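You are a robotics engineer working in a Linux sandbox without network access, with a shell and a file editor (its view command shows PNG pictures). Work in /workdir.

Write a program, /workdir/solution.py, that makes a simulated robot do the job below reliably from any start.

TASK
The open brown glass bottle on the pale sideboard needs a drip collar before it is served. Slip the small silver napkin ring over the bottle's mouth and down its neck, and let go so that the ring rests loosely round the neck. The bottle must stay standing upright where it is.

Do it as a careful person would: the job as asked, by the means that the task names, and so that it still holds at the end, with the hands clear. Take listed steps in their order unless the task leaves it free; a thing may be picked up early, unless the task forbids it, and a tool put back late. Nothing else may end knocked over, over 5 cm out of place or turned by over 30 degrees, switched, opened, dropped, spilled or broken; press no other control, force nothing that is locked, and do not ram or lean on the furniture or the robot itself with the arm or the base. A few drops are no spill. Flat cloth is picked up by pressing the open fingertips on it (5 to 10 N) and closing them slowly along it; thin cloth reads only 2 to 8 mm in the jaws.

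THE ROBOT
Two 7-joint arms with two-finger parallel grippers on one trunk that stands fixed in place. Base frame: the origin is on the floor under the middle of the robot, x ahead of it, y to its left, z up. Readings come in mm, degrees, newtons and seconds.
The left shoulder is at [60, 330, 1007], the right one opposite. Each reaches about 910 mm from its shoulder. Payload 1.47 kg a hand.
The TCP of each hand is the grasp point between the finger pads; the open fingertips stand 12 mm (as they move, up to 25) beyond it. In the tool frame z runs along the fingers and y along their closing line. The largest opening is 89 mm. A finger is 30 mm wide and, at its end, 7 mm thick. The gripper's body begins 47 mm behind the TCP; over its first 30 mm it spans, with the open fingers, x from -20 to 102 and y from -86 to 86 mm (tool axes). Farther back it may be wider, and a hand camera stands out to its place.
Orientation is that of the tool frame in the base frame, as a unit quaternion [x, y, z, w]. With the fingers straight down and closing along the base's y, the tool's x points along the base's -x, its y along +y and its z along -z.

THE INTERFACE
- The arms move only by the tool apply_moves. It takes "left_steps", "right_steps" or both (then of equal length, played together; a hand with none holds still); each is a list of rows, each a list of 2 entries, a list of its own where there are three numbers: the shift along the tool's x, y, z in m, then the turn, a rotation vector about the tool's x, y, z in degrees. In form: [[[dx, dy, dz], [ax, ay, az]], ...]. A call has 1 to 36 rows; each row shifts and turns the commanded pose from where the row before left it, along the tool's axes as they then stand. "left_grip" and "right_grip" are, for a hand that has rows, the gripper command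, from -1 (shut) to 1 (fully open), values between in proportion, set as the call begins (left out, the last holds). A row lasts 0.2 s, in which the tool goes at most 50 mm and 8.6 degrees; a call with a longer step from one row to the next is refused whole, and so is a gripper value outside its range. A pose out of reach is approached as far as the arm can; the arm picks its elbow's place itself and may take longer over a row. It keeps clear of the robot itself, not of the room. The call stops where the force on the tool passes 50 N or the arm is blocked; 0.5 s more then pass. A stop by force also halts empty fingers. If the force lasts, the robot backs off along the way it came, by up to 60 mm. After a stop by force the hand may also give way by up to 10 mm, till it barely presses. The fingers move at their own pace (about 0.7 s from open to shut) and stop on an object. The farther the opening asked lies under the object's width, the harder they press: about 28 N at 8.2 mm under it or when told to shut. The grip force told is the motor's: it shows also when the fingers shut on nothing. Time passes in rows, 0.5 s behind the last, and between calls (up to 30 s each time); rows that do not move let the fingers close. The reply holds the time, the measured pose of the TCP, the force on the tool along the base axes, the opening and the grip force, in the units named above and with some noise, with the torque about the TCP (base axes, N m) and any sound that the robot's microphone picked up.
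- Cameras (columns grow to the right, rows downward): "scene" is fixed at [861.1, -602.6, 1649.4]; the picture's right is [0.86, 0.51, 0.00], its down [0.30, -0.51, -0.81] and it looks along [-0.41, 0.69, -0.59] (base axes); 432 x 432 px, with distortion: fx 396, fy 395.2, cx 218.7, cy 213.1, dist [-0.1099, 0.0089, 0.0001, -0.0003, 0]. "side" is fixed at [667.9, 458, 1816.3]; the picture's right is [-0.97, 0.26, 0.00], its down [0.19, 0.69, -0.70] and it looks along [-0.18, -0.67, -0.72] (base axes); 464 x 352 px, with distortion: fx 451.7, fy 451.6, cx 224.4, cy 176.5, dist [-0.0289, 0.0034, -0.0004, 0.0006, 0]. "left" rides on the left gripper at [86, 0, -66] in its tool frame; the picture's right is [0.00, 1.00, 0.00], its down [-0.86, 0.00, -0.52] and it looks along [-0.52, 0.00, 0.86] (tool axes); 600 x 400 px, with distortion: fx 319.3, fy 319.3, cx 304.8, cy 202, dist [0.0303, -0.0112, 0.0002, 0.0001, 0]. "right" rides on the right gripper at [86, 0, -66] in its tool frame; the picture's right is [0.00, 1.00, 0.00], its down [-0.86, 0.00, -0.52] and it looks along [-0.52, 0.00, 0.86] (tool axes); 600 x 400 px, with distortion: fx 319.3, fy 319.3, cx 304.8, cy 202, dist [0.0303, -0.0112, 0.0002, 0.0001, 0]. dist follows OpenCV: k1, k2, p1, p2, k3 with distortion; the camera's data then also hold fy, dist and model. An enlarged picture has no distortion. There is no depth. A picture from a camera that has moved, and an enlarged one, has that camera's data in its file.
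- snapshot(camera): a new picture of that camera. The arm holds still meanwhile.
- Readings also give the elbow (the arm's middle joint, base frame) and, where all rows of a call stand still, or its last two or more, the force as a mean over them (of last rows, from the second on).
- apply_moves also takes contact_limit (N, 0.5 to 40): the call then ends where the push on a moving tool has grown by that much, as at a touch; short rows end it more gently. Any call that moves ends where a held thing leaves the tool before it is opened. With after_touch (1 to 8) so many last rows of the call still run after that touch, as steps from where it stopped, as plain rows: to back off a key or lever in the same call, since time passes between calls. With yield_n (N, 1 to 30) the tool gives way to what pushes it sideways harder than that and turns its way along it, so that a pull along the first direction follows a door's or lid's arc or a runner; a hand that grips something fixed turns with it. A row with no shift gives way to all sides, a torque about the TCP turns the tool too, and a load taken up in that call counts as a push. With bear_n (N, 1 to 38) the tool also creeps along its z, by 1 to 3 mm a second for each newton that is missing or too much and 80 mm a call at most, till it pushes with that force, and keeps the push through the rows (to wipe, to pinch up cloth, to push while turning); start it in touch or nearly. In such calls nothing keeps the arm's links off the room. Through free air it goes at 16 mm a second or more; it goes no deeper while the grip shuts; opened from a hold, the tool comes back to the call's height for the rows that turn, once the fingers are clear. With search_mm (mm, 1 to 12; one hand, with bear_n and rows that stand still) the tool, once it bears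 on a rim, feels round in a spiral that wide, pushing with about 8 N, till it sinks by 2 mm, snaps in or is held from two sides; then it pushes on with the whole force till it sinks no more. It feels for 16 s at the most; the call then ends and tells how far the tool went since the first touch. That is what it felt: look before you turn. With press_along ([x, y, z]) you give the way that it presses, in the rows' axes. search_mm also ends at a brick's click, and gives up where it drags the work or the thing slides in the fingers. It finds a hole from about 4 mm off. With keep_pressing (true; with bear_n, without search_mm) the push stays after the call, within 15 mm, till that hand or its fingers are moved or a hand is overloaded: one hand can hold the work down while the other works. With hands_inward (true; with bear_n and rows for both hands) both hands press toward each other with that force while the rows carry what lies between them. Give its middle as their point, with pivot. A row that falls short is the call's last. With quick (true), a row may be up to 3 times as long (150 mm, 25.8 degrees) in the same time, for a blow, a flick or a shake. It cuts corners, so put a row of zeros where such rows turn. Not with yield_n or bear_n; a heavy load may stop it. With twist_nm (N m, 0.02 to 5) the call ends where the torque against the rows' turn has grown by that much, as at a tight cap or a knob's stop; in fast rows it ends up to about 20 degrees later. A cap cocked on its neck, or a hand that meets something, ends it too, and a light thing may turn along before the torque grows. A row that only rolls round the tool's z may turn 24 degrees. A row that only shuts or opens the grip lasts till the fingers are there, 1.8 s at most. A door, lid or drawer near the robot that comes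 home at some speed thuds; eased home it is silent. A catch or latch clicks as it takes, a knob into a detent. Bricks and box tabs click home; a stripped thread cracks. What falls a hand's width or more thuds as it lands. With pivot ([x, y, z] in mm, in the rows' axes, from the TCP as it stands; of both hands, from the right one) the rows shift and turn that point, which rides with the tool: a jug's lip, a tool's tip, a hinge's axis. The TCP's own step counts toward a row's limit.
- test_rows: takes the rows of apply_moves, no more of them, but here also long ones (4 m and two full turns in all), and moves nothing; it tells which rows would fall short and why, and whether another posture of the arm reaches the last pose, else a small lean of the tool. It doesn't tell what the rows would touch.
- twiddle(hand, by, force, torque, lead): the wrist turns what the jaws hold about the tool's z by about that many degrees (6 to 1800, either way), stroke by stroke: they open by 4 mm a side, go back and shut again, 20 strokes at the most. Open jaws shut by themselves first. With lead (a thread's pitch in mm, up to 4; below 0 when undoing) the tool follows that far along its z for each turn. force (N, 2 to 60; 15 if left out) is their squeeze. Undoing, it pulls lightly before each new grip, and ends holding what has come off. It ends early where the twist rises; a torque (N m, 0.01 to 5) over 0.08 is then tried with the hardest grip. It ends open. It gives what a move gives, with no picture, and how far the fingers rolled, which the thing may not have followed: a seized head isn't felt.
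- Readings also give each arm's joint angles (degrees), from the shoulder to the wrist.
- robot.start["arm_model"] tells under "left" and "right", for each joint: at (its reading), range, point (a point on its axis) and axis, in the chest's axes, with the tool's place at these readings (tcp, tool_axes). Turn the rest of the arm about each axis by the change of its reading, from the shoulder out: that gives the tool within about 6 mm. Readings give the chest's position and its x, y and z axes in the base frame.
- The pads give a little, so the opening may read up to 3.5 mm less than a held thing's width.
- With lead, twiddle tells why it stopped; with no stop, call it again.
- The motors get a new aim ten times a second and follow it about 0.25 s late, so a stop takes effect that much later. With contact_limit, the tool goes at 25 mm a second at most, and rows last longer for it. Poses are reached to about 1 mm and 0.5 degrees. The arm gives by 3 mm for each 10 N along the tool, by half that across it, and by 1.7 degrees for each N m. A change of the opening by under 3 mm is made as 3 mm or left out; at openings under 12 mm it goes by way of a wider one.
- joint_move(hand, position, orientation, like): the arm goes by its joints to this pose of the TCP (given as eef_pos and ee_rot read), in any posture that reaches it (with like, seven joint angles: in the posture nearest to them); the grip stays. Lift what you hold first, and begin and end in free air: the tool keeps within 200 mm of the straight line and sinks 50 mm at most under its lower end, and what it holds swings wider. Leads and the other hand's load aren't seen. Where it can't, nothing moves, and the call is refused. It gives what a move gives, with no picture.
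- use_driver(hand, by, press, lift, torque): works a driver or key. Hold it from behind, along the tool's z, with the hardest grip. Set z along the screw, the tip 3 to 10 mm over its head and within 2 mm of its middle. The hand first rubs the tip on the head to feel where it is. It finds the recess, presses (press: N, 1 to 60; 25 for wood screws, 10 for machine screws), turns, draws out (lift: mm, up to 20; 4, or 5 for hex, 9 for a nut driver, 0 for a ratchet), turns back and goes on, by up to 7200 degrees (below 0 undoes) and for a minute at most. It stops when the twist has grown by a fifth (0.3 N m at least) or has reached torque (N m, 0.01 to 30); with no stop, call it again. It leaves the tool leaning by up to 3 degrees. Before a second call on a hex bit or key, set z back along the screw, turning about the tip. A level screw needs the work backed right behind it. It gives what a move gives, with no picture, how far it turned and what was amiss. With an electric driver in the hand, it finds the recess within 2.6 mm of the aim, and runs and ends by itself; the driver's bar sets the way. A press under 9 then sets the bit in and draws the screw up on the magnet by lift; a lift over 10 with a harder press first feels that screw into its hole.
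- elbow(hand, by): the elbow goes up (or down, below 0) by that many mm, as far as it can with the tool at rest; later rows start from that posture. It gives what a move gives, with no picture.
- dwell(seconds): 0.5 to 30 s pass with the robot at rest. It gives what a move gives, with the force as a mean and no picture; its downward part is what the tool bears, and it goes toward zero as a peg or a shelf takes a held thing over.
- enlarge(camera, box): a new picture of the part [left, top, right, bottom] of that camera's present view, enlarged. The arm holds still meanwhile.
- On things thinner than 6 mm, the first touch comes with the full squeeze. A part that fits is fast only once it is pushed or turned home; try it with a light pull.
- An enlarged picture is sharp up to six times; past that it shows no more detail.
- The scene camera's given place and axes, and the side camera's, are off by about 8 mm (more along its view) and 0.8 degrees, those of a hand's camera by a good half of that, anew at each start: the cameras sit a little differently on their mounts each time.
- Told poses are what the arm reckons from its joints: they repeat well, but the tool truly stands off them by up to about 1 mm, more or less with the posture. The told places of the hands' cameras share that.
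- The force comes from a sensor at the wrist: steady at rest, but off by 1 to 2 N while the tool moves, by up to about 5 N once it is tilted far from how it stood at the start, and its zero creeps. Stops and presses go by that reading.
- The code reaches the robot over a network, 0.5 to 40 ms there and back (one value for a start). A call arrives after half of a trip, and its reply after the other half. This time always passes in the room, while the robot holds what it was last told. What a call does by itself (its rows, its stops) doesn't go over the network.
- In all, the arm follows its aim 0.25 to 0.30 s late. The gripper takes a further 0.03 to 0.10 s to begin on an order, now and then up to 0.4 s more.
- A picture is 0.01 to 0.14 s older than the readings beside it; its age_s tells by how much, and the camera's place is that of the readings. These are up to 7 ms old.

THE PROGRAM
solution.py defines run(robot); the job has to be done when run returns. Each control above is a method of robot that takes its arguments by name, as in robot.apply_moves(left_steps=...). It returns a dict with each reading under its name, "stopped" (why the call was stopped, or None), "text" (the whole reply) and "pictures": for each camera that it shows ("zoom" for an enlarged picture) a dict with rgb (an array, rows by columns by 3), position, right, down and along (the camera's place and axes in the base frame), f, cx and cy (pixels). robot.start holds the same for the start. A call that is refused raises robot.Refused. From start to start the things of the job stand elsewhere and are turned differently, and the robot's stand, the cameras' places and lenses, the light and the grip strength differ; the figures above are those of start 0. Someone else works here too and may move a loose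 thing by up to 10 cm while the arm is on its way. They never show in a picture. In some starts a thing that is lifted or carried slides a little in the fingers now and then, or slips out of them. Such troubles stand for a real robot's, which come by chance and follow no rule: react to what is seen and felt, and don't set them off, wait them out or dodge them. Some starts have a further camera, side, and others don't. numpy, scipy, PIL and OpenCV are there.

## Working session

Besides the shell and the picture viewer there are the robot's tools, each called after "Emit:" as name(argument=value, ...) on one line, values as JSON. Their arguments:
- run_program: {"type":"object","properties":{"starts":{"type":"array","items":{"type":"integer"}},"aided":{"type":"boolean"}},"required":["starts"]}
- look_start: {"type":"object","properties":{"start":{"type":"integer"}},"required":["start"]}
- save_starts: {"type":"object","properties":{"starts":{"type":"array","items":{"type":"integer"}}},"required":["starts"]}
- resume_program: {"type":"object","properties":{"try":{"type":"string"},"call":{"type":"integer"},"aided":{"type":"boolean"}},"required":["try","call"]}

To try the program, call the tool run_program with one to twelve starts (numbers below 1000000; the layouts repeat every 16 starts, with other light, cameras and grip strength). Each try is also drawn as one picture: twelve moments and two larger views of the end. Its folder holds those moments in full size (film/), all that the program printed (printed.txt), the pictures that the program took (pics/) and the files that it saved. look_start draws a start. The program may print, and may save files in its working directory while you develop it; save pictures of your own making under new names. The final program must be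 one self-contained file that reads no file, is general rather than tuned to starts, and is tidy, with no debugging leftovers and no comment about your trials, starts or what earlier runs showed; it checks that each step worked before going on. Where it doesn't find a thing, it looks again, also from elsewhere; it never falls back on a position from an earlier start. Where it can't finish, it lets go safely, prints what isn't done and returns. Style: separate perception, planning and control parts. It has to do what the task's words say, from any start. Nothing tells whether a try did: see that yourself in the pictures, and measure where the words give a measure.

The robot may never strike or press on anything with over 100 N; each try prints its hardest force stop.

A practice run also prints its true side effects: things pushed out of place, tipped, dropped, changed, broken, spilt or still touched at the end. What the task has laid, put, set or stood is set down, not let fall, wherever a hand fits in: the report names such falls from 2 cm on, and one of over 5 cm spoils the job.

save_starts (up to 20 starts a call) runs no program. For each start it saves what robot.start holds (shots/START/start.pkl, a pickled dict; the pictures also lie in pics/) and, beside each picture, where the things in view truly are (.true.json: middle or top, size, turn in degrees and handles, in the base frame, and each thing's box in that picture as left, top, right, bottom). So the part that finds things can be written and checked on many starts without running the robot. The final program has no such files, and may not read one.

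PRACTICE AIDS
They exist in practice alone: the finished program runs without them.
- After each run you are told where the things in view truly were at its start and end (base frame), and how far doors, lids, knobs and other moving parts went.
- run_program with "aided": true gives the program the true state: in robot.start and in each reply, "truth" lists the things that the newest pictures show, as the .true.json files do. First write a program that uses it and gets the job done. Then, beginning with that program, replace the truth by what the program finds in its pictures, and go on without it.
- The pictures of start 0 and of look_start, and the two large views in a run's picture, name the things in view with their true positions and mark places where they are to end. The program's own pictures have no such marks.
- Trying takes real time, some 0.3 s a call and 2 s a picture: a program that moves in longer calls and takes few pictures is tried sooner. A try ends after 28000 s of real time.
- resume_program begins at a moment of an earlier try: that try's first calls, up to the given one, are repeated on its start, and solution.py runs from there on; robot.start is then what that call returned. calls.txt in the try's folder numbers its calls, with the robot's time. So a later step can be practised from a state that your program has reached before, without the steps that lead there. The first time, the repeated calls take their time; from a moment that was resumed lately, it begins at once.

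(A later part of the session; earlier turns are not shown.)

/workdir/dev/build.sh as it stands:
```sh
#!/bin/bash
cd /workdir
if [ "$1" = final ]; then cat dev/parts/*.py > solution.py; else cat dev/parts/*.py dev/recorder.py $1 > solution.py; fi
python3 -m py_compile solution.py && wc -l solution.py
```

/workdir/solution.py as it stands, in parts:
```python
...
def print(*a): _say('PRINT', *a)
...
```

```bash
cd /workdir && dev/build.sh final && wc -l solution.py && awk 'length>100' solution.py | head; sed -n 1,400p solution.py
```

```text
1068 solution.py
1068 solution.py
"""Slip the napkin ring over the open bottle's mouth and leave it resting round the neck.

The hand works pitched forward with its camera on top, so that the camera looks down through the
held ring. Things are found by fitting their outlines to the edges in the hand cameras' pictures.
Lengths are in mm, angles in degrees, and places in the base frame unless a name says otherwise.
"""
from contextlib import suppress
from dataclasses import dataclass, replace
from itertools import product

import cv2
import numpy as np
from scipy.spatial.transform import Rotation

UP = np.array([0.0, 0.0, 1.0])


class Unfinished(Exception):
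    """The job cannot go on; the message says why."""


class Setback(Unfinished):
    """A step did not work, but looking again and starting afresh may."""


# --------------------------------------------------------------------------------------------------
# Geometry: the things and the hand
# --------------------------------------------------------------------------------------------------

def unit(vectors):
    return vectors / np.maximum(np.linalg.norm(vectors, axis=-1, keepdims=True), 1e-9)


def level(vector):
    """The horizontal part of a vector."""
    return vector * [1.0, 1.0, 0.0]


def apart(a, b):
    """The horizontal distance between two places."""
    return np.linalg.norm(level(a - b), axis=-1)


def heading(yaw):
    return np.array([np.cos(np.radians(yaw)), np.sin(np.radians(yaw)), 0.0])


def yaw_of(vector):
    return np.degrees(np.arctan2(vector[1], vector[0]))


def turn(degrees):
    """The matrix of a rotation vector."""
    return Rotation.from_rotvec(degrees, degrees=True).as_matrix()


def grid(centre, reach, step):
    """Places on a box-shaped lattice about a centre; reach and step are given per axis."""
    ticks = [np.arange(-(r // s), r // s + 1) * s for r, s in zip(reach, step)]
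    return centre + np.stack(np.meshgrid(*ticks), axis=-1).reshape(-1, 3)


@dataclass(frozen=True)
class Pose:
    """Where a round thing is, and the share of its outline that a picture bore out."""
    centre: np.ndarray
    axis: np.ndarray
    support: float = 0.0

    @property
    def tilt(self):
        return np.degrees(np.arccos(min(abs(self.axis[2]), 1.0)))

    def carried(self, start, end):
        """Where the thing is once the hand that holds it has gone from one pose to another."""
        return Pose(end.to_base(start.to_tool(self.centre)), end.frame @ start.frame.T @ self.axis,
                    self.support)


@dataclass(frozen=True)
class Tool:
    """A pose of the TCP; the columns of frame are the tool's axes."""
    position: np.ndarray
    frame: np.ndarray

    def to_base(self, points):
        return points @ self.frame.T + self.position

    def to_tool(self, points):
        return (points - self.position) @ self.frame

    @property
    def yaw(self):
        return yaw_of(np.cross(UP, self.frame[:, 1]))

    def shifted(self, by):
        return Tool(self.position + by, self.frame)

    def turn_to(self, other):
        """The rotation vector, in this tool's axes, that leads to the other's orientation."""
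        return Rotation.from_matrix(self.frame.T @ other.frame).as_rotvec(degrees=True)

    def is_near(self, other):
        return (apart(self.position, other.position) < 10
                and np.linalg.norm(self.turn_to(other)) < 15)

    def path_to(self, other, step):
        """Evenly spaced poses on the straight way to another pose, that one included."""
        shift, rotation = other.position - self.position, self.turn_to(other)
        count = int(max(np.linalg.norm(shift) / step, np.linalg.norm(rotation) / 7.5)) + 1
        return [Tool(self.position + share * shift, self.frame @ turn(share * rotation))
                for share in np.arange(1, count + 1) / count]


def path_through(start, goals, step):
    """Evenly spaced poses on the straight ways from a pose through some goals."""
    legs = zip([start, *goals], goals)
    return [pose for before, goal in legs for pose in before.path_to(goal, step)]


def tool_frame(yaw, pitch):
    """Fingers swung forward from straight down by pitch, closing level, the camera on top."""
    ahead, angle = heading(yaw), np.radians(pitch)
    x = ahead * np.cos(angle) + UP * np.sin(angle)
    z = ahead * np.sin(angle) - UP * np.cos(angle)
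    return np.column_stack([x, np.cross(z, x), z])


class Lathe:
    """A turned shape: (radius, height over its middle) pairs from foot to top, and a bore."""

    def __init__(self, profile, bore, open_below):
        self.profile = np.array(profile, float)
        self.bore, self.open_below = bore, open_below
        self.radius, self.half = self.profile.max(axis=0)

    @staticmethod
    def _axes(pose):
        first = unit(np.cross(pose.axis, np.eye(3)[np.argmin(np.abs(pose.axis))]))
        return np.array([first, np.cross(pose.axis, first), pose.axis])

    def foot(self, pose):
        """The height of the lowest point."""
        tilt = np.radians(pose.tilt)
        return pose.centre[2] - self.half * np.cos(tilt) - self.radius * np.sin(tilt)

    def radius_at(self, height):
        return np.interp(height, self.profile[:, 1], self.profile[:, 0])

    def distance(self, pose, points):
        """Roughly how far points lie outside the solid; below zero inside it."""
        local = (points - pose.centre) @ self._axes(pose).T
        radial, height = np.hypot(local[..., 0], local[..., 1]), local[..., 2]
        outside = np.maximum(radial - self.radius_at(height), np.abs(height) - self.half)
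        return np.maximum(outside, self.bore - radial) if self.open_below else outside

    def hides(self, pose, points, eye):
        """Which points the solid hides from the eye."""
        rays = unit(eye - points)
        nearest = ((pose.centre - points) * rays).sum(axis=1, keepdims=True)
        depths = np.maximum(nearest + np.linspace(-1, 1, 40) * np.hypot(self.radius, self.half), 1)
        samples = points[:, None] + rays[:, None] * depths[..., None]
        return (self.distance(pose, samples) < -0.3).any(axis=1)

    def outline(self, pose, eye):
        """Points and tangents of the rims and silhouettes that the eye sees."""
        axes = self._axes(pose)
        view = axes @ (eye - pose.centre)
        spacing = self.radius / 8
        loop = np.vstack([[self.bore, -self.half], self.profile, [self.bore, self.half]])
        sides = np.roll(loop, -1, axis=0) - loop
        normals = unit(sides[:, ::-1] * [1, -1])
        points, tangents = [], []
        for i in range(0 if self.open_below else 1, len(loop)):
            count = 48 if loop[i, 0] > self.bore else int(48 * self.bore / self.radius)
            angles = np.linspace(0, 360, count, endpoint=False)
            outward = np.c_[np.cos(np.radians(angles)), np.sin(np.radians(angles)), 0 * angles]
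            rim = outward * loop[i, 0] + UP * loop[i, 1]
            below, above = (((outward * n[0] + UP * n[1]) * (view - rim)).sum(axis=1) > 0
                            for n in (normals[i - 1], normals[i]))
            shown = below | above if normals[i - 1] @ normals[i] < 0.5 else below ^ above
            points.append(rim[shown])
            tangents.append(np.cross(UP, outward)[shown])
        for (radius, height), side, normal in zip(loop[1:-2], sides[1:-2], normals[1:-2]):
            radius_at_eye = radius + normal[1] / normal[0] * (height - view[2])
            cosine = radius_at_eye / (np.hypot(*view[:2]) + 1e-9)
            count = int(np.linalg.norm(side) / spacing)
            for sign in (1, -1) if abs(cosine) < 0.8 else ():
                outward = heading(yaw_of(view) + sign * np.degrees(np.arccos(cosine)))
                edge = outward * side[0] + UP * side[1]
                shares = (np.arange(count)[:, None] + 0.5) / count
                points.append(outward * radius + UP * height + shares * edge)
                tangents.append(np.tile(unit(edge), (count, 1)))
        points, tangents = np.vstack(points) @ axes + pose.centre, np.vstack(tangents) @ axes
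        seen = ~self.hides(pose, points, eye)
        return points[seen], tangents[seen]


RING = Lathe([(22, -13), (22, 13)], bore=18, open_below=True)
BOTTLE = Lathe([(32, -95), (32, 11), (14, 60), (13, 95)], bore=9, open_below=False)
SEAT_HEIGHT = 63.0  # of the resting ring's middle over the bottle's middle

WIDEST_GAP = 89.0
CAMERA_BOX = (20, -45, -95), (105, 45, -47)  # opposite corners in the tool frame
WRIST_BOX = (-50, -60, -300), (50, 60, -77)


def fingertip_reach(gap):
    """How far the fingertips stand beyond the TCP; the finger linkage swings out as it shuts."""
    return np.sqrt(55.0 ** 2 - (gap / 2 - 9) ** 2) - 30.5


def finger_boxes(gap):
    """Tip, finger and knuckle of both fingers as (low corner, high corner) in the tool frame."""
    tip, inner = fingertip_reach(gap), gap / 2
    parts = [(16, 8, 0, 18), (16, 13, 18, 42), (20, 42, 42, 85)]
    return [(np.array([-half, side * inner, tip - back]),
             np.array([half, side * (inner + thick), tip - front]))
            for side in (1, -1) for half, thick, front, back in parts]


class Fingertips:
    """The outline that a hand's open fingertips show to that hand's camera."""
    # Ends of the outer, top, tip and lower edge, from the middle of the pad's end (tool axes).
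    EDGES = [((16, 7, -14), (16, 7, -4)), ((16, 2.5, -2.2), (16, 5.5, -2.2)),
             ((10, 0, -1.2), (-11, 0, -1.2)), ((-14, 0, -4), (-14, 0, -16))]

    def __init__(self, tool, gap):
        ends = np.array([(np.array(edge) + [0, gap / 2, fingertip_reach(gap)]) * [1, side, 1]
                         for side in (1, -1) for edge in self.EDGES])
        points = np.linspace(ends[:, 0], ends[:, 1], 8).reshape(-1, 3)
        self.points = points @ tool.frame.T
        self.tangents = np.tile(unit(ends[:, 1] - ends[:, 0]), (8, 1)) @ tool.frame.T

    def outline(self, pose, _eye):
        return self.points + pose.centre, self.tangents


# --------------------------------------------------------------------------------------------------
# Perception
# --------------------------------------------------------------------------------------------------

# The least share of an outline that a picture has to bear out; glass shows fewer edges than metal.
BOTTLE_SUPPORT, RING_SUPPORT = 0.3, 0.42
RING_SPREAD = (3, 3, 3, 5, 5, 5)  # how far a search may leave the ring off, in shift and turn
EDGE_NORMALS = np.array([heading(angle)[:2] for angle in range(0, 180, 15)], np.float32)


class View:
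    """An undistorted picture with its camera, its edges and what is known to be in the way."""

    def __init__(self, picture):
        self.eye = np.array(picture["position"], float)
        self.axes = np.array([picture["right"], picture["down"], picture["along"]], float)
        self.focal = np.array([picture["f"], picture.get("fy", picture["f"])])
        self.middle = np.array([picture["cx"], picture["cy"]])
        height, width = picture["rgb"].shape[:2]
        self.size = np.array([width, height])
        matrix = np.vstack([np.c_[np.diag(self.focal), self.middle], UP])
        maps = cv2.initUndistortRectifyMap(matrix, np.array(picture.get("dist", np.zeros(5))), None,
                                           matrix, (width, height), cv2.CV_32FC1)
        rgb = cv2.remap(picture["rgb"], *maps, cv2.INTER_CUBIC, borderMode=cv2.BORDER_REPLICATE)
        self.colour = cv2.GaussianBlur(rgb.astype(np.float32), (0, 0), 1.5)
        tone = cv2.GaussianBlur(np.sqrt(rgb.astype(np.float32) + 8), (0, 0), 0.8)
        gx, gy = cv2.Sobel(tone, -1, 1, 0) / 8, cv2.Sobel(tone, -1, 0, 1) / 8
        self.tensor = np.dstack([(a * b).sum(axis=2) for a, b in ((gx, gx), (gx, gy), (gy, gy))])
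        self.grain = max(float(np.sqrt(np.median(self.tensor[..., 0] + self.tensor[..., 2]))), 0.04)
        self.usable = np.zeros((height, width), np.uint8)
        self.usable[7:-7, 7:-7] = 1
        self.blockers = []
        self.tool = None
        self._edge_maps = {}

    def project(self, points):
        local = (points - self.eye) @ self.axes.T
        return local[..., :2] / np.maximum(local[..., 2:], 1.0) * self.focal + self.middle

    def index(self, points):
        """Row and column of points; those outside the picture fall on its unusable border."""
        pixels = np.clip(np.rint(self.project(points)), 0, self.size - 1).astype(np.int32)
        return pixels[..., 1], pixels[..., 0]

    def shows(self, points):
        """Which points lie in the picture and behind neither the fingers nor a known thing."""
        shown = self.usable[self.index(points)] > 0
        for shape, pose in self.blockers:
            shown &= ~shape.hides(pose, points, self.eye)
        return shown

    def mask_fingers(self, tool, gap):
        for low, high in finger_boxes(gap):
            corners = np.array(list(product(*zip(low, high))))
            hull = cv2.convexHull(self.project(tool.to_base(corners)).astype(np.int32))
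            cv2.fillConvexPoly(self.usable, hull, 0)
            cv2.polylines(self.usable, [hull], True, 0, 5)

    def normals(self, points, tangents):
        return unit(self.project(points + 0.1 * tangents) - self.project(points))[:, ::-1] * [1, -1]

    def _across(self, tensor, nx, ny):
        """The colour gradient along (nx, ny), and how well the edge runs square to that."""
        square = np.maximum(tensor[..., 0] * nx * nx + 2 * tensor[..., 1] * nx * ny
                            + tensor[..., 2] * ny * ny, 0)
        rest = np.maximum(tensor[..., 0] + tensor[..., 2] - square, 0)
        return np.sqrt(square), square / (square + 4 * rest + 1e-9)

    def edge_maps(self, slack):
        """For each direction, how surely a sharp edge lies within slack pixels of each pixel."""
        if not self._edge_maps:
            self._edge_maps[0] = []
            for normal in EDGE_NORMALS:
                across, aligned = self._across(self.tensor, *normal)
                ridge = np.maximum(across - cv2.GaussianBlur(across, (0, 0), 3), 0) ** 2
                self._edge_maps[0].append(aligned * ridge / (ridge + (1.5 * self.grain) ** 2))
        if slack not in self._edge_maps:
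            kernel = cv2.getStructuringElement(cv2.MORPH_ELLIPSE, (2 * slack + 1,) * 2)
            self._edge_maps[slack] = np.array([cv2.dilate(m, kernel) * self.usable
                                               for m in self._edge_maps[0]])
        return self._edge_maps[slack]

    def nearest_edges(self, points, normals, width):
        """Along each normal: the offset in pixels of the likeliest edge, and how likely it is."""
        steps = np.arange(-2.5 * width - 1, 2.5 * width + 1.1, 0.5)
        probes = (self.project(points)[:, None] + steps[:, None] * normals[:, None]).astype("f4")
        tensor = cv2.remap(self.tensor, probes[..., 0], probes[..., 1], cv2.INTER_CUBIC)
        across, aligned = self._across(tensor, normals[:, :1], normals[:, 1:])
        before, here, after = across[:, :-2], across[:, 1:-1], across[:, 2:]
        merit = (aligned[:, 1:-1] * here ** 2 / (here ** 2 + (2.5 * self.grain) ** 2)
                 * ((here >= before) & (here > after)) * np.exp(-0.5 * (steps[1:-1] / width) ** 2))
        best = np.arange(len(points)), merit.argmax(axis=1)
        vertex = (before - after)[best] / np.minimum((before - 2 * here + after)[best], -1e-9)
        return steps[1:-1][best[1]] + 0.25 * np.clip(vertex, -1, 1), merit[best]

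    def is_brown(self, points):
        red, green, blue = np.moveaxis(self.colour[self.index(points)] + 2, -1, 0)
        return (green < 0.72 * red) & (blue < 0.9 * green)

    def is_pale(self, points):
        colour = self.colour[self.index(points)]
        return (colour.min(axis=-1) > 0.55 * colour.max(axis=-1)) & (colour.max(axis=-1) > 35)

    def is_bare(self, points):
        """Which points show a pale surface with no edge near."""
        return self.is_pale(points) & (self.edge_maps(2).max(axis=0)[self.index(points)] < 0.6)

    def is_dark(self, points):
        return self.colour[self.index(points)].mean(axis=-1) < 0.35 * np.quantile(self.colour, 0.8)


def support_of(merits, normals):
    """The share of an outline that edges bear out, in the direction in which that is least.

    Taking the weakest direction keeps the straight edges of furniture from passing for a thing.
    """
    weights = (normals @ EDGE_NORMALS.T) ** 2
    return (merits @ weights / (weights.sum(axis=0) + 1e-9)).min(axis=-1)


def search(view, shape, centres, axis, step, least_shown):
    """Score a shape at many centres, step apart, by the edges under its outline."""
    scores = np.zeros(len(centres))
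    _, tiles = np.unique(np.floor(centres / 70) @ [1e4, 1e2, 1], return_inverse=True)
    for tile in range(tiles.max() + 1):
        members = np.flatnonzero(tiles == tile)
        pose = Pose(centres[members].mean(axis=0), axis)
        points, tangents = shape.outline(pose, view.eye)
        thinned = slice(None, None, len(points) // 64 + 1)
        points, tangents = points[thinned], tangents[thinned]
        normals = view.normals(points, tangents)
        directions = np.abs(normals @ EDGE_NORMALS.T).argmax(axis=1)
        slack = 0.5 * step * view.focal[0] / np.linalg.norm(pose.centre - view.eye)
        rows, columns = view.index(points + (centres[members] - pose.centre)[:, None])
        edges = view.edge_maps(int(np.clip(round(slack), 1, 4)))[directions, rows, columns]
        shown = view.usable[rows, columns].mean(axis=1)
        scores[members] = support_of(edges, normals) / np.maximum(shown, least_shown)
    return scores


def refine(view, shape, start, spread, least_shown):
    """Fit a shape's outline to the edges; spread gives start's likely error in shift and turn."""
    pose, moved, stiffness = start, np.zeros(6), np.diag(1 / np.square(spread))
    for width in (3.0, 2.0, 1.5, 1.0, 1.0, 1.0):
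        points, tangents = shape.outline(pose, view.eye)
        shown = view.shows(points)
        if not shown.any():
            return replace(start, support=0.0)
        points, normals = points[shown], view.normals(points[shown], tangents[shown])
        motions = [*np.eye(3), *(np.cross(np.radians(e), points - pose.centre) for e in np.eye(3))]
        slopes = np.array([((view.project(points + motion) - view.project(points)) * normals).sum(1)
                           for motion in motions])
        offsets, merits = view.nearest_edges(points, normals, width)
        moved += np.linalg.solve((slopes * merits) @ slopes.T + stiffness,
                                 (slopes * merits) @ offsets - stiffness @ moved)
        support = support_of(merits, normals) * min(shown.mean() / least_shown, 1.0)
        pose = Pose(start.centre + moved[:3], turn(moved[3:]) @ start.axis, support)
    return pose


def locate(view, shape, centres, axes, step, spread, tries=4, least_shown=0.5):
    """Search over centres and axes, and fit the likeliest few."""
```

```bash
cd /workdir && sed -n 400,740p solution.py
```

```text
    """Search over centres and axes, and fit the likeliest few."""
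    if not len(centres):
        return []
    scores = np.array([search(view, shape, centres, axis, step, least_shown) for axis in axes])
    fits = []
    for _ in range(tries):
        which, where = np.unravel_index(scores.argmax(), scores.shape)
        if scores[which, where] > 0:
            fits.append(refine(view, shape, Pose(centres[where], axes[which]), spread, least_shown))
        scores[which, np.linalg.norm(centres - centres[where], axis=1) < 3 * step] = 0
    return fits


def upright(shift, height):
    """The spread of a fit that keeps a thing's axis as it is."""
    return shift, shift, height, 1e-3, 1e-3, 1e-3


def best(fits, least_support):
    """The best borne out of some fits; None unless it has that much support."""
    fit = max(filter(None, fits), key=lambda fit: fit.support, default=None)
    return fit if fit and fit.support > least_support else None


def near(fits, place, within):
    return [fit for fit in fits if np.linalg.norm(fit.centre - place) < within]


def camera_offset(view, gap):
    """How far a hand camera sits off its told place (tool frame), judged by the fingertips."""
    tool = view.tool
    tips = Fingertips(tool, gap)
    centres = tool.to_base(grid(np.zeros(3), (16, 16, 16), (2, 2, 2)))
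    fit = best(locate(view, tips, centres, [UP], 2, upright(8, 8)), 0.25)
    return fit and replace(fit, centre=-tool.to_tool(fit.centre))


def round_about(places, radius):
    """A level circle of points about each place."""
    return places[..., None, :] + np.array([radius * heading(yaw) for yaw in range(0, 360, 20)])


def by_agreement(fits_by_view, within):
    """Distinct things that the views show, each at its mean place, those best agreed on first."""
    def agreeing_with(fit):
        matches = (best(near(fits, fit.centre, within), 0) for fits in fits_by_view)
        return list(filter(None, matches))

    groups = [agreeing_with(fit) for fits in fits_by_view for fit in fits]
    things = []
    for group in sorted(groups, key=lambda fits: -sum(fit.support ** 2 for fit in fits)):
        centre = np.mean([fit.centre for fit in group], axis=0)
        if not near(things, centre, within):
            things.append(replace(best(group, 0), centre=centre))
    return things


def survey_bottle(views):
    """Where a brown bottle may stand on a pale top within reach, the likeliest place first."""
    reachable = grid(np.array([700.0, 0.0, 1050.0]), (350, 600, 300), (8, 8, 20))
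    heights = np.linspace(-10, 85, 6)[:, None]
    fits_by_view = []
    for view in views:
        aside = unit(np.cross(view.axes[2], UP)) * BOTTLE.radius_at(heights)
        body = np.vstack([UP * heights + share * aside for share in (-0.6, 0, 0.6)])
        centres = reachable[view.shows(reachable)]
        centres = centres[view.is_brown(centres[:, None] + body).mean(axis=1) > 0.4]
        round_foot = round_about(centres - BOTTLE.half * UP, 55)
        centres = centres[view.is_pale(round_foot).mean(axis=1) > 0.3]
        fits = locate(view, BOTTLE, centres, [UP], 8, upright(20, 20), tries=8, least_shown=0.8)
        fits_by_view.append([fit for fit in fits if fit.support > BOTTLE_SUPPORT
                             and view.is_brown(fit.centre + body).mean() > 0.4])
    return by_agreement(fits_by_view, 30)


def track_bottle(view, bottle, reach, height_reach=0):
    """The upright bottle within reach mm of where it was, with its dark mouth in view, or None."""
    step = 2 if reach < 30 else 3
    centres = grid(bottle.centre, (reach, reach, height_reach), (step, step, 3))
    mouths = centres + BOTTLE.half * UP
    centres = centres[view.is_dark(mouths) & view.shows(mouths)]
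    return best(locate(view, BOTTLE, centres, [UP], step, upright(5, 1.5 + height_reach / 2),
                       least_shown=0.4), BOTTLE_SUPPORT)


def level_axes(step):
    return [heading(yaw) for yaw in range(0, 180, step)]


def ring_fits(view, places, step, standing_axes, lying_axes, **options):
    """Fits of the ring standing or lying on these places of a top."""
    return [fit for axes, height in ((standing_axes, RING.half), (lying_axes, RING.radius))
            for fit in locate(view, RING, places + height * UP, axes, step, RING_SPREAD, **options)]


def survey_ring(views, bottle, least_bare):
    """Where the ring may be, with that share of bare top round it; the likeliest place first."""
    fits_by_view = []
    for view in views:
        places = grid(bottle.centre - BOTTLE.half * UP, (350, 450, 0), (3, 3, 1))
        places = places[(apart(places, bottle.centre) > BOTTLE.radius)
                        & view.shows(places + RING.half * UP)]
        places = places[view.is_bare(round_about(places, 48)).mean(axis=1) >= least_bare]
        fits = ring_fits(view, places, 3, [UP], level_axes(15), tries=12, least_shown=0.9)
        fits_by_view.append([fit for fit in fits if fit.support > RING_SUPPORT - 0.12])
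    return by_agreement(fits_by_view, 22)


def track_ring(view, ring, reach):
    """The ring on the top within reach mm of where it was, standing or lying, or None."""
    places = grid(level(ring.centre) + RING.foot(ring) * UP, (reach, reach, 3), (2, 2, 3))
    leaning = [unit(UP + 0.12 * heading(yaw)) for yaw in range(0, 360, 60)]
    fits = ring_fits(view, places, 2, [UP, *leaning], level_axes(4), tries=6, least_shown=0.6)
    return best([refine(view, RING, ring, RING_SPREAD, least_shown=0.6), *fits], RING_SUPPORT)


def held_ring(view, expected):
    """The ring between the fingers, where it may have slid and turned, or None."""
    tool = view.tool
    centres = tool.to_base(grid(tool.to_tool(expected.centre) * [1, 0, 1], (14, 2, 14), (2, 2, 2)))
    axes = [turn(tool.frame[:, 1] * angle) @ expected.axis for angle in range(-40, 41, 5)]
    return best(locate(view, RING, centres, axes, 2, RING_SPREAD), RING_SUPPORT)


def seated_ring(view, bottle):
    """The ring resting round the bottle's neck, or None."""
    seat = bottle.centre + SEAT_HEIGHT * UP
    fits = locate(view, RING, grid(seat, (6, 6, 6), (2, 2, 2)), [UP], 2, RING_SPREAD)
    return best(near(fits, seat, 10), RING_SUPPORT)


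def free_places(views, about):
    """Places about a given one of the top that have pale top all round them in every view."""
    places = grid(about, (75, 105, 0), (15, 15, 1))
    points = np.concatenate([round_about(places, radius) for radius in (35, 55)], axis=1)
    taken = [(view.usable[view.index(points)] > 0) & ~view.is_pale(points) for view in views]
    return places[np.any(taken, axis=0).mean(axis=1) < 0.1]


def tall_things(views, bottle):
    """Places of the top that two views show in different hues: something tall stands there."""
    places = grid(bottle.centre - BOTTLE.half * UP + [30, 0, 0], (150, 450, 0), (10, 10, 1))
    places = places[views[0].shows(places) & views[1].shows(places)]
    one, other = (unit(view.colour[view.index(places)] + 15) for view in views)
    places = places[np.linalg.norm(one - other, axis=1) > 0.3]
    return places[(apart(places[:, None], places) < 25).sum(axis=1) > 15]


# --------------------------------------------------------------------------------------------------
# Planning
# --------------------------------------------------------------------------------------------------

SIDES = {"left": 1.0, "right": -1.0}
PITCH = 60.0  # fingers straight down don't reach so high a top; this leaves the wrist clear of it
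CRUISE = 2 * BOTTLE.half + 58  # the TCP's height over the top at which a held ring clears the mouth
STAGES = (CRUISE - 28, 100.0, 50.0, 0.0)  # heights over the grasp at which the hand looks again
OPENINGS = (WIDEST_GAP, 66.0, 56.0)

# Where the left hand looks over the top from (x, y, z, yaw, pitch); the right hand's are mirrored.
LOOKOUTS = [(420, 270, 1320, -30, 72), (520, 210, 1340, -15, 55), (500, 360, 1340, -5, 62),
            (360, 200, 1310, -10, 80)]


def shoulder(side):
    return np.array([60.0, 330.0 * SIDES[side], 1007.0])


def bearing(side, place):
    """The yaw at which that arm points straight at a place."""
    return yaw_of(place - shoulder(side))


def lookout(side, number):
    x, y, z, yaw, pitch = LOOKOUTS[number]
    return Tool(np.array([x, y * SIDES[side], z]), tool_frame(yaw * SIDES[side], pitch))


def raised(tool, height):
    """The pose straight above, where it is lower than that."""
    return tool.shifted(UP * max(height - tool.position[2], 0.0))


def drawn_back(tool, height):
    """The pose at that height on the steep way by which the hand comes down and goes up."""
    rise = max(height - tool.position[2], 0.0)
    return tool.shifted(rise * (UP - heading(tool.yaw) / 3))


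def lowest_fingertip(tool):
    """The height of the fingertips' lowest corner while they grip the ring."""
    reach = fingertip_reach(2 * RING.radius)
    return tool.to_base(np.array([[-15, 0, reach], [15, 0, reach]]))[:, 2].min()


def askew(ring, yaw):
    """How far a lying ring's axis is turned from a heading; a standing ring has no such turn."""
    return abs((yaw_of(ring.axis) - yaw + 90) % 180 - 90) if ring.tilt > 45 else 0.0


@dataclass(frozen=True)
class Scene:
    """What is known of the sideboard: the bottle, other tall things and free places of the top."""
    bottle: Pose
    tall: np.ndarray
    free: np.ndarray

    @property
    def cruise_height(self):
        return BOTTLE.foot(self.bottle) + CRUISE

    def clearance(self, tools, gap):
        """The least room between the fingers, camera and wrist at these poses and what stands."""
        heights = np.linspace(-BOTTLE.half, BOTTLE.half - 8, 24)
        centres = np.vstack([self.bottle.centre + heights[:, None] * UP, self.tall[::3] + 100 * UP])
        radii = np.r_[BOTTLE.radius_at(heights), np.full(len(self.tall[::3]), 75)]
        boxes = finger_boxes(gap) + [CAMERA_BOX, WRIST_BOX]
        low, high = (np.array(corners)[:, None] for corners in zip(*boxes))
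        balls = np.array([tool.to_tool(centres) for tool in tools])[:, None]
        return (np.linalg.norm(balls - np.clip(balls, low, high), axis=-1) - radii).min()


@dataclass(frozen=True)
class Grasp:
    """A way to take the ring between the fingers from the top that it is on."""
    side: str
    yaw: float
    opening: float

    def width(self, ring):
        angle = np.radians(askew(ring, self.yaw))
        return 2 * (RING.radius * np.cos(angle) + RING.half * np.sin(angle))

    def pose(self, ring, height):
        """The TCP on its steep way down, this high over the grasp."""
        tool = Tool(level(ring.centre) - 2 * heading(self.yaw), tool_frame(self.yaw, PITCH))
        tool = tool.shifted(UP * (RING.foot(ring) + 4.5 - lowest_fingertip(tool)))
        return drawn_back(tool, tool.position[2] + height)

    def clearance(self, ring, scene):
        way = [self.pose(ring, height) for height in np.linspace(0, STAGES[0], 12)]
        return min(scene.clearance(way, self.opening), scene.clearance(way[:1], self.width(ring)))


def cheapest_first(options):
    return [option for _, option in sorted(options, key=lambda pair: pair[0])]


def grasp_options(ring, scene):
    """The grasps that have room, the roomiest, squarest and least stretched first."""
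    options = []
    for side, swing, opening in product(SIDES, range(-90, 91, 10), OPENINGS):
        grasp = Grasp(side, bearing(side, ring.centre) + swing, opening)
        room = grasp.clearance(ring, scene)
        if room > 0 and opening > grasp.width(ring) + 11:
            stretch = max(apart(thing.centre, shoulder(side)) for thing in (ring, scene.bottle))
            skew = askew(ring, grasp.yaw)
            options.append((stretch / 10 + abs(swing) / 2 + 2 * max(30 - room, 0)
                            + (WIDEST_GAP - opening) / 3 + (skew if skew < 25 else 70), grasp))
    return cheapest_first(options)


def holding_at(tool, ring, frame, centre):
    """The pose, in that orientation, at which the ring now held by the tool has that middle."""
    return Tool(centre - frame @ tool.to_tool(ring.centre), frame)


def over_mouth(side, tool, ring, bottle, height, short=0.0):
    """The pose that holds the ring level, its middle this high over the mouth; None if it can't."""
    yaw = bearing(side, bottle.centre)
    frames = [tool_frame(yaw, pitch) for pitch in np.arange(45, 85, 0.5)]
    frame = max(frames, key=lambda frame: abs(frame[2] @ tool.frame.T @ ring.axis))
    goal = holding_at(tool, ring, frame,
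                      bottle.centre + (BOTTLE.half + height) * UP - short * heading(yaw))
    return goal if ring.carried(tool, goal).tilt < 7 else None


def resting_poses(side, tool, ring, scene):
    """Poses that rest the held ring on a free place, the most useful first.

    Tilted by less than some 57 degrees, the ring settles on its end. Where the wrist cannot bring
    it that far, it is laid down pointing along the arm, to be taken squarely the next time.
    """
    options = []
    for place, pitch, swing in product(scene.free, range(5, 66, 5), (0, -35, 35)):
        goal = holding_at(tool, ring, tool_frame(bearing(side, place) + swing, pitch), place)
        there = ring.carried(tool, goal)
        goal = goal.shifted(UP * (place[2] - min(RING.foot(there), lowest_fingertip(goal))))
        crowding = max(150 - apart(place, scene.bottle.centre), 0)
        cost = abs(swing) + apart(place, scene.free[0]) / 5 + crowding
        if there.tilt < 48 and not swing:
            options.append((cost + there.tilt, goal))
        elif there.tilt > 75 and pitch == PITCH:
            options.append((cost + 200 + 2 * askew(there, bearing(side, place)), goal))
    return cheapest_first(options)


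def ways_to(tool, goals, gap, scene):
    """For each goal on the top that has room, the way there: low if clear, else over all."""
    least_room = min(scene.clearance([tool], gap) - 1, 20)
    for goal in goals:
        hover = Tool(goal.position + 45 * UP, tool_frame(goal.yaw, PITCH))
        landing = [hover, goal.shifted(20 * UP), goal]
        if scene.clearance(path_through(hover, landing, 15), WIDEST_GAP) > 15:
            if scene.clearance(tool.path_to(hover, 15), gap) > least_room:
                yield landing
            else:
                yield [drawn_back(pose, scene.cruise_height) for pose in (tool, hover)] + landing


# --------------------------------------------------------------------------------------------------
# Control
# --------------------------------------------------------------------------------------------------

STILL = [[0.0, 0.0, 0.0], [0.0, 0.0, 0.0]]


class Arm:
    """One arm with its gripper, its camera and the ring that it may hold."""

    def __init__(self, robot, side):
        self.robot, self.side = robot, side
        self._grip = None  # the held ring's pose, and the tool's at that moment
        self._note(robot.start)
        self._rest = self.tool, self.joints  # a pose with the joints far from their ends
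        self._lens = view = View(robot.start["pictures"][side])
        self._mount = view.axes @ (self.tool.position - view.eye), view.axes @ self.tool.frame
        self._camera_offset = Pose(np.zeros(3), UP)

    def _note(self, reply):
        self.tool = Tool(np.array(reply[f"{self.side}_eef_pos"], float),
                         Rotation.from_quat(reply[f"{self.side}_ee_rot"]).as_matrix())
        self.gap = reply[f"{self.side}_finger_gap"]
        self.joints = np.array(reply[f"{self.side}_joint angles"], float)
        if reply[f"{self.side}_grip_force"] < 4:
            self._grip = None

    @property
    def ring(self):
        """Where the held ring now is; None for an empty hand."""
        return self._grip and self._grip[0].carried(self._grip[1], self.tool)
```

```bash
cd /workdir && sed -n 740,1070p solution.py
```

```text
    def _rows(self, path):
        return [[(before.to_tool(after.position) / 1000).tolist(), before.turn_to(after).tolist()]
                for before, after in zip([self.tool, *path], path)]

    def _play(self, rows, **options):
        reply = self.robot.apply_moves(**{f"{self.side}_steps": rows}, **options)
        self._note(reply)
        return reply["stopped"]

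    def reaches(self, goals):
        reply = self.robot.test_rows(**{f"{self.side}_steps": self._rows(goals)})
        return "every row is in reach" in reply["text"]

    def move(self, *goals, step=40.0, touch=None):
        """Go through the poses in straight lines; with touch (N), tell whether a touch ended it."""
        path, carrying = path_through(self.tool, goals, step), self.ring
        for first in range(0, len(path), 35):
            stopped = self._play(self._rows(path[first:first + 35]) + [STILL],
                                 **{"contact_limit": touch} if touch else {})
            if carrying and not self.ring:
                raise Setback("the ring slipped out of the fingers")
            if stopped and touch:
                return True
            if stopped:
                raise Setback(f"the {self.side} arm was stopped ({stopped})")
        if np.linalg.norm(self.tool.position - goals[-1].position) > 6:
            raise Setback(f"the {self.side} arm fell short of its aim")
        return False

    def set_gap(self, gap):
        if abs(gap - self.gap) > 1.5:
            self._play([STILL], **{f"{self.side}_grip": 2 * gap / WIDEST_GAP - 1})

    def grip(self, ring, gap):
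        """Close on the ring, which the fingers centre and, if it is only a little askew, square."""
        closing = self.tool.frame[:, 1]
        centre = ring.centre - closing * ((ring.centre - self.tool.position) @ closing)
        skew = ring.axis @ closing
        axis = unit(ring.axis - skew * closing) if abs(skew) < 0.42 else ring.axis
        self._grip = Pose(centre, axis), self.tool
        self.set_gap(gap)
        if not self.ring:
            raise Setback("the fingers closed on nothing")

    def turn_camera_up(self):
        """Roll the hand most of a half turn, the way round that the wrist's range allows."""
        self._play([[STILL[0], [0.0, 0.0, -20.0 * SIDES[self.side]]]] * 8)
        self._rest = self.tool, self.joints

    def move_unwound(self, goal):
        """Go to a pose in free air; joints that have wound far round go back by the rest pose."""
        self.move(goal)
        rest, joints = self._rest
        if np.abs(self.joints - joints)[::2].max() > 80:
            with suppress(self.robot.Refused):
                self._note(self.robot.joint_move(
                    hand=self.side, position=rest.position.tolist(), like=joints.tolist(),
                    orientation=Rotation.from_matrix(rest.frame).as_quat().tolist()))
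            self.move(goal)

    def _view(self, picture, calibrate):
        view = View(picture)
        view.tool = Tool(view.eye + self._mount[0] @ view.axes, view.axes.T @ self._mount[1])
        if calibrate:
            self._camera_offset = best([self._camera_offset, camera_offset(view, self.gap)], -1)
        view.eye = view.eye + view.tool.frame @ self._camera_offset.centre
        view.mask_fingers(view.tool, self.gap)
        return view

    def look(self):
        """A new view; while the fingers are wide open it also tells where the camera truly sits."""
        picture = self.robot.snapshot(camera=self.side)["pictures"][self.side]
        return self._view(picture, calibrate=self.gap > WIDEST_GAP - 2)

    def look_at_ring(self):
        """A new view past the held ring, which also tells how that now sits in the fingers."""
        view = self.look()
        ring = held_ring(view, self.ring)
        if ring is None:
            raise Setback("the ring is not to be seen between the fingers")
        self._grip, view.blockers = (ring, view.tool), [(RING, ring)]
        return view

    def zoom(self, place, radius, *blockers):
        """An enlarged view of what lies within radius mm of a place."""
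        origin, axes = self._mount
        local = origin + axes @ (self.tool.to_tool(place) - self._camera_offset.centre)
        scale = self._lens.focal / max(local[2], 1.0)
        half = min(radius * scale[0], self._lens.size.min() / 2)
        middle = np.clip(local[:2] * scale + self._lens.middle, half, self._lens.size - half)
        box = [int(edge) for edge in (*(middle - half), *(middle + half))]
        view = self._view(self.robot.enlarge(camera=self.side, box=box)["pictures"]["zoom"], False)
        view.blockers = blockers
        return view


# --------------------------------------------------------------------------------------------------
# The job
# --------------------------------------------------------------------------------------------------

ATTEMPTS = 20
MOVED_REACH = 110  # how far from its last place the bottle is sought, as someone may have moved it
SURE = 0.55  # the support that a ring needs when it is sought all over the top


class Job:
    """Looks, takes the ring, slips it on and checks; after a setback it looks again and goes on."""

    def __init__(self, robot):
        self.robot = robot
        self.arms = {side: Arm(robot, side) for side in SIDES}
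        self.scene = None
        self.home = None  # the place of the top where the ring was first seen
        self.taken_at = None  # the pose in which the ring was last gripped
        self.hindered = []  # poses that a hand came down to but found no room at

    @property
    def holder(self):
        return next((arm for arm in self.arms.values() if arm.ring), None)

    def do(self):
        self.spread_hands()
        for _ in range(ATTEMPTS):
            try:
                if self.advance():
                    return
            except Setback as setback:
                print(f"Looking again: {setback}.")
            self.withdraw()
        raise Unfinished("there were too many setbacks")

    def advance(self):
        """Go on from how things now are; tells whether the ring is seen resting round the neck."""
        if self.holder:
            self.holder.move(drawn_back(self.taken_at, self.scene.cruise_height), step=25)
            self.scene = replace(self.scene, bottle=self.find_bottle(0)[0])
            self.put_down(self.holder)
            return False
        ring = self.find_ring()
        if ring.centre[2] > self.scene.bottle.centre[2]:
            return True
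        arm = self.pick_up(ring)
        rise = self.choose_rise(arm)
        if rise:
            self.slip_on(arm, rise)
        else:
            self.put_down(arm)
        return False

    def spread_hands(self):
        for side, arm in self.arms.items():
            arm.move(Tool(np.array([330.0, 270.0 * SIDES[side], 1340.0]), arm.tool.frame))
        for arm in self.arms.values():
            arm.turn_camera_up()

    def withdraw(self):
        """Take a hand that is low straight up, over everything; an empty one opens first."""
        for arm, _ in product(self.arms.values(), range(3)):
            if self.scene and arm.tool.position[2] < self.scene.cruise_height - 6:
                if not arm.ring:
                    arm.set_gap(max(arm.gap, min(OPENINGS)))
                carrying = Tool(arm.tool.position, tool_frame(arm.tool.yaw, PITCH))
                with suppress(Setback):
                    arm.move(raised(carrying, self.scene.cruise_height), step=25)

    def give_up(self):
        """Put a held ring back where it was taken, and take the hands clear."""
        with suppress(Unfinished, self.robot.Refused):
            self.withdraw()
            if self.holder:
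                self.set_down(self.holder, self.way_back(self.holder))
        with suppress(self.robot.Refused):
            self.withdraw()

    def find_bottle(self, first_lookout):
        """The bottle, the enlarged view that shows it, and the free arms' views, nearest first."""
        free_arms = [arm for arm in self.arms.values() if not arm.ring]
        for number in range(first_lookout, len(LOOKOUTS)):
            for arm in free_arms:
                arm.move_unwound(lookout(arm.side, number))
                arm.set_gap(WIDEST_GAP)
            views = {arm: arm.look() for arm in free_arms}
            for guess in survey_bottle(views.values())[:3]:
                nearest_first = sorted(views, key=lambda arm: apart(views[arm].eye, guess.centre))
                for arm in nearest_first:
                    close = arm.zoom(guess.centre, 125)
                    bottle = track_bottle(close, guess, 16, height_reach=9)
                    if bottle:
                        return bottle, close, {arm: views[arm] for arm in nearest_first}
        raise Unfinished("no upright open bottle is to be seen")

    def find_ring(self):
        """Survey the sideboard; gives the ring, be it on the top or round the bottle's neck."""
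        for number in range(len(LOOKOUTS)):
            bottle, close, views = self.find_bottle(number)
            for view in (close, *views.values()):
                view.blockers = [(BOTTLE, bottle)]
            ring = seated_ring(close, bottle) or self.ring_on_top(views, bottle)
            if ring:
                self.note_scene(list(views.values()), bottle, ring)
                return ring
        raise Unfinished("the ring is not to be seen on the sideboard")

    @staticmethod
    def ring_on_top(views, bottle):
        """Enlarge one likely place after another, first those amid bare top; None if none is it."""
        for least_bare in (0.35, 0.0):
            guesses = survey_ring(views.values(), bottle, least_bare)[:5]
            for guess, arm in product(guesses, views):
                if views[arm].shows(round_about(guess.centre, RING.radius)).mean() > 0.8:
                    ring = track_ring(arm.zoom(guess.centre, 65, (BOTTLE, bottle)), guess, 18)
                    if ring and ring.support > SURE:
                        return ring
        return None

    def note_scene(self, views, bottle, ring):
        if self.home is None:
            self.home = level(ring.centre) + RING.foot(ring) * UP
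        fixed = View(self.robot.snapshot(camera="scene")["pictures"]["scene"])
        free = np.vstack([self.home, free_places([*views, fixed], self.home)])
        self.scene = Scene(bottle, tall_things(views, bottle), free)

    def choose_grasp(self, ring):
        for grasp in grasp_options(ring, self.scene):
            high, low = grasp.pose(ring, STAGES[0]), grasp.pose(ring, 0)
            hindered = any(map(low.is_near, self.hindered))
            if not hindered and self.arms[grasp.side].reaches([high, low]):
                return grasp
        raise Unfinished("no hand can get at the ring where it is")

    def pick_up(self, ring):
        """Come down on the ring in stages, looking again at each, then grip and lift it."""
        grasp = self.choose_grasp(ring)
        arm = self.arms[grasp.side]
        arm.move(grasp.pose(ring, STAGES[0]))
        bottle = track_bottle(arm.look(), self.scene.bottle, MOVED_REACH)
        self.scene = replace(self.scene, bottle=bottle or self.scene.bottle)
        arm.set_gap(grasp.opening)
        ring = self.find_again(arm, ring, 20)
        for height in STAGES[1:]:
            touch = 4 if height < STAGES[1] else None
            cramped = grasp.clearance(ring, self.scene) < -4
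            if cramped or arm.move(grasp.pose(ring, height), step=20, touch=touch):
                self.hindered.append(grasp.pose(ring, 0))
                raise Setback("the hand has no room beside the ring")
            ring = self.find_again(arm, ring, 12)
        if apart(grasp.pose(ring, 0).position, arm.tool.position) > 5:
            raise Setback("the ring is not midway between the fingers")
        self.taken_at = arm.tool
        arm.grip(ring, 2 * (RING.radius if askew(ring, grasp.yaw) < 25 else RING.half) - 9)
        arm.move(arm.tool.shifted(40 * UP), step=20)
        return arm

    def find_again(self, arm, ring, reach):
        ring = track_ring(arm.zoom(ring.centre, 55, (BOTTLE, self.scene.bottle)), ring, reach)
        if ring is None:
            raise Setback("the ring is no longer where it was")
        return ring

    def choose_rise(self, arm):
        """How to lift the ring for the bottle; None if it can't go on as it is held.

        Straight up keeps it away from the top's edge; drawing back needs less reach.
        """
        goal = over_mouth(arm.side, arm.tool, arm.ring, self.scene.bottle, 45)
        for rise in (raised, drawn_back) if goal else ():
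            if arm.reaches([rise(arm.tool, goal.position[2]), goal, goal.shifted(-80 * UP)]):
                return rise
        return None

    def carry_over_mouth(self, arm, rise, height, short=0.0):
        """Rise, straight or drawing back, and bring the held ring level over the mouth."""
        goal = over_mouth(arm.side, arm.tool, arm.ring, self.scene.bottle, height, short)
        if goal is None:
            raise Setback("the ring has turned too far in the fingers")
        arm.move(rise(arm.tool, goal.position[2]), goal, step=25)

    def sight_mouth(self, arm, reach):
        """Find ring and bottle in one picture; tells whether the ring is level over the mouth."""
        bottle = track_bottle(arm.look_at_ring(), self.scene.bottle, reach)
        if bottle is None:
            raise Setback("the bottle is no longer where it was")
        self.scene = replace(self.scene, bottle=bottle)
        return apart(arm.ring.centre, bottle.centre) < 1.2 and arm.ring.tilt < 7

    def slip_on(self, arm, rise):
        """Sight the mouth from the side, then through the ring; lower the ring and let go."""
        self.carry_over_mouth(arm, rise, 42, short=80)
        self.sight_mouth(arm, MOVED_REACH)
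        for _ in range(7):
            self.carry_over_mouth(arm, raised, 28)
            if self.sight_mouth(arm, 8):
                seat = self.scene.bottle.centre[2] + SEAT_HEIGHT
                arm.move(arm.tool.shifted((seat - 1 - arm.ring.centre[2]) * UP), step=5, touch=3)
                if arm.ring.centre[2] < seat + 8:
                    arm.set_gap(WIDEST_GAP)
                    return
        raise Setback("the ring would not go down the neck")

    def way_back(self, arm):
        """The way to where the held ring was taken."""
        height = max(arm.tool.position[2], self.taken_at.position[2] + 40)
        return [raised(arm.tool, height), drawn_back(self.taken_at, height),
                drawn_back(self.taken_at, self.taken_at.position[2] + 20), self.taken_at]

    def put_down(self, arm):
        """Put the ring on a free place, to take it afresh."""
        goals = resting_poses(arm.side, arm.tool, arm.ring, self.scene)
        way = next(filter(arm.reaches, ways_to(arm.tool, goals, arm.gap, self.scene)), None)
        self.set_down(arm, way or self.way_back(arm))

    @staticmethod
    def set_down(arm, way):
        arm.move(*way[:-1], step=25)
        if not arm.move(way[-1].shifted(-10 * UP), step=3, touch=3):
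            raise Setback("the ring met no top to rest on")
        arm.set_gap(min(OPENINGS))


def run(robot):
    job = Job(robot)
    try:
        job.do()
    except (Unfinished, robot.Refused) as trouble:
        job.give_up()
        print(f"Not done: the ring is not seen round the bottle's neck; {trouble}.")
    else:
        print("Done: the ring rests round the neck of the upright bottle.")
```

```bash
cd /workdir && cp solution.py dev/final_v2.py && python3 - <<'E'
import ast,re,collections
src=open('solution.py').read()
t=ast.parse(src)
defs=set()
for n in ast.walk(t):
    if isinstance(n,(ast.FunctionDef,ast.ClassDef)): defs.add(n.name)
    if isinstance(n,ast.Name) and isinstance(n.ctx,ast.Store): defs.add(n.id)
    if isinstance(n,ast.Attribute) and isinstance(n.ctx,ast.Store): defs.add(n.attr)
    if isinstance(n,ast.arg): defs.add(n.arg)
loads=collections.Counter()
for n in ast.walk(t):
    if isinstance(n,ast.Name) and isinstance(n.ctx,ast.Load): loads[n.id]+=1
    if isinstance(n,ast.Attribute) and isinstance(n.ctx,ast.Load): loads[n.attr]+=1
print([d for d in defs if not loads[d]])
E
grep -n "open(\|truth\|pickle" solution.py
```

```text
['_', '__init__', 'run', '_eye']
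```

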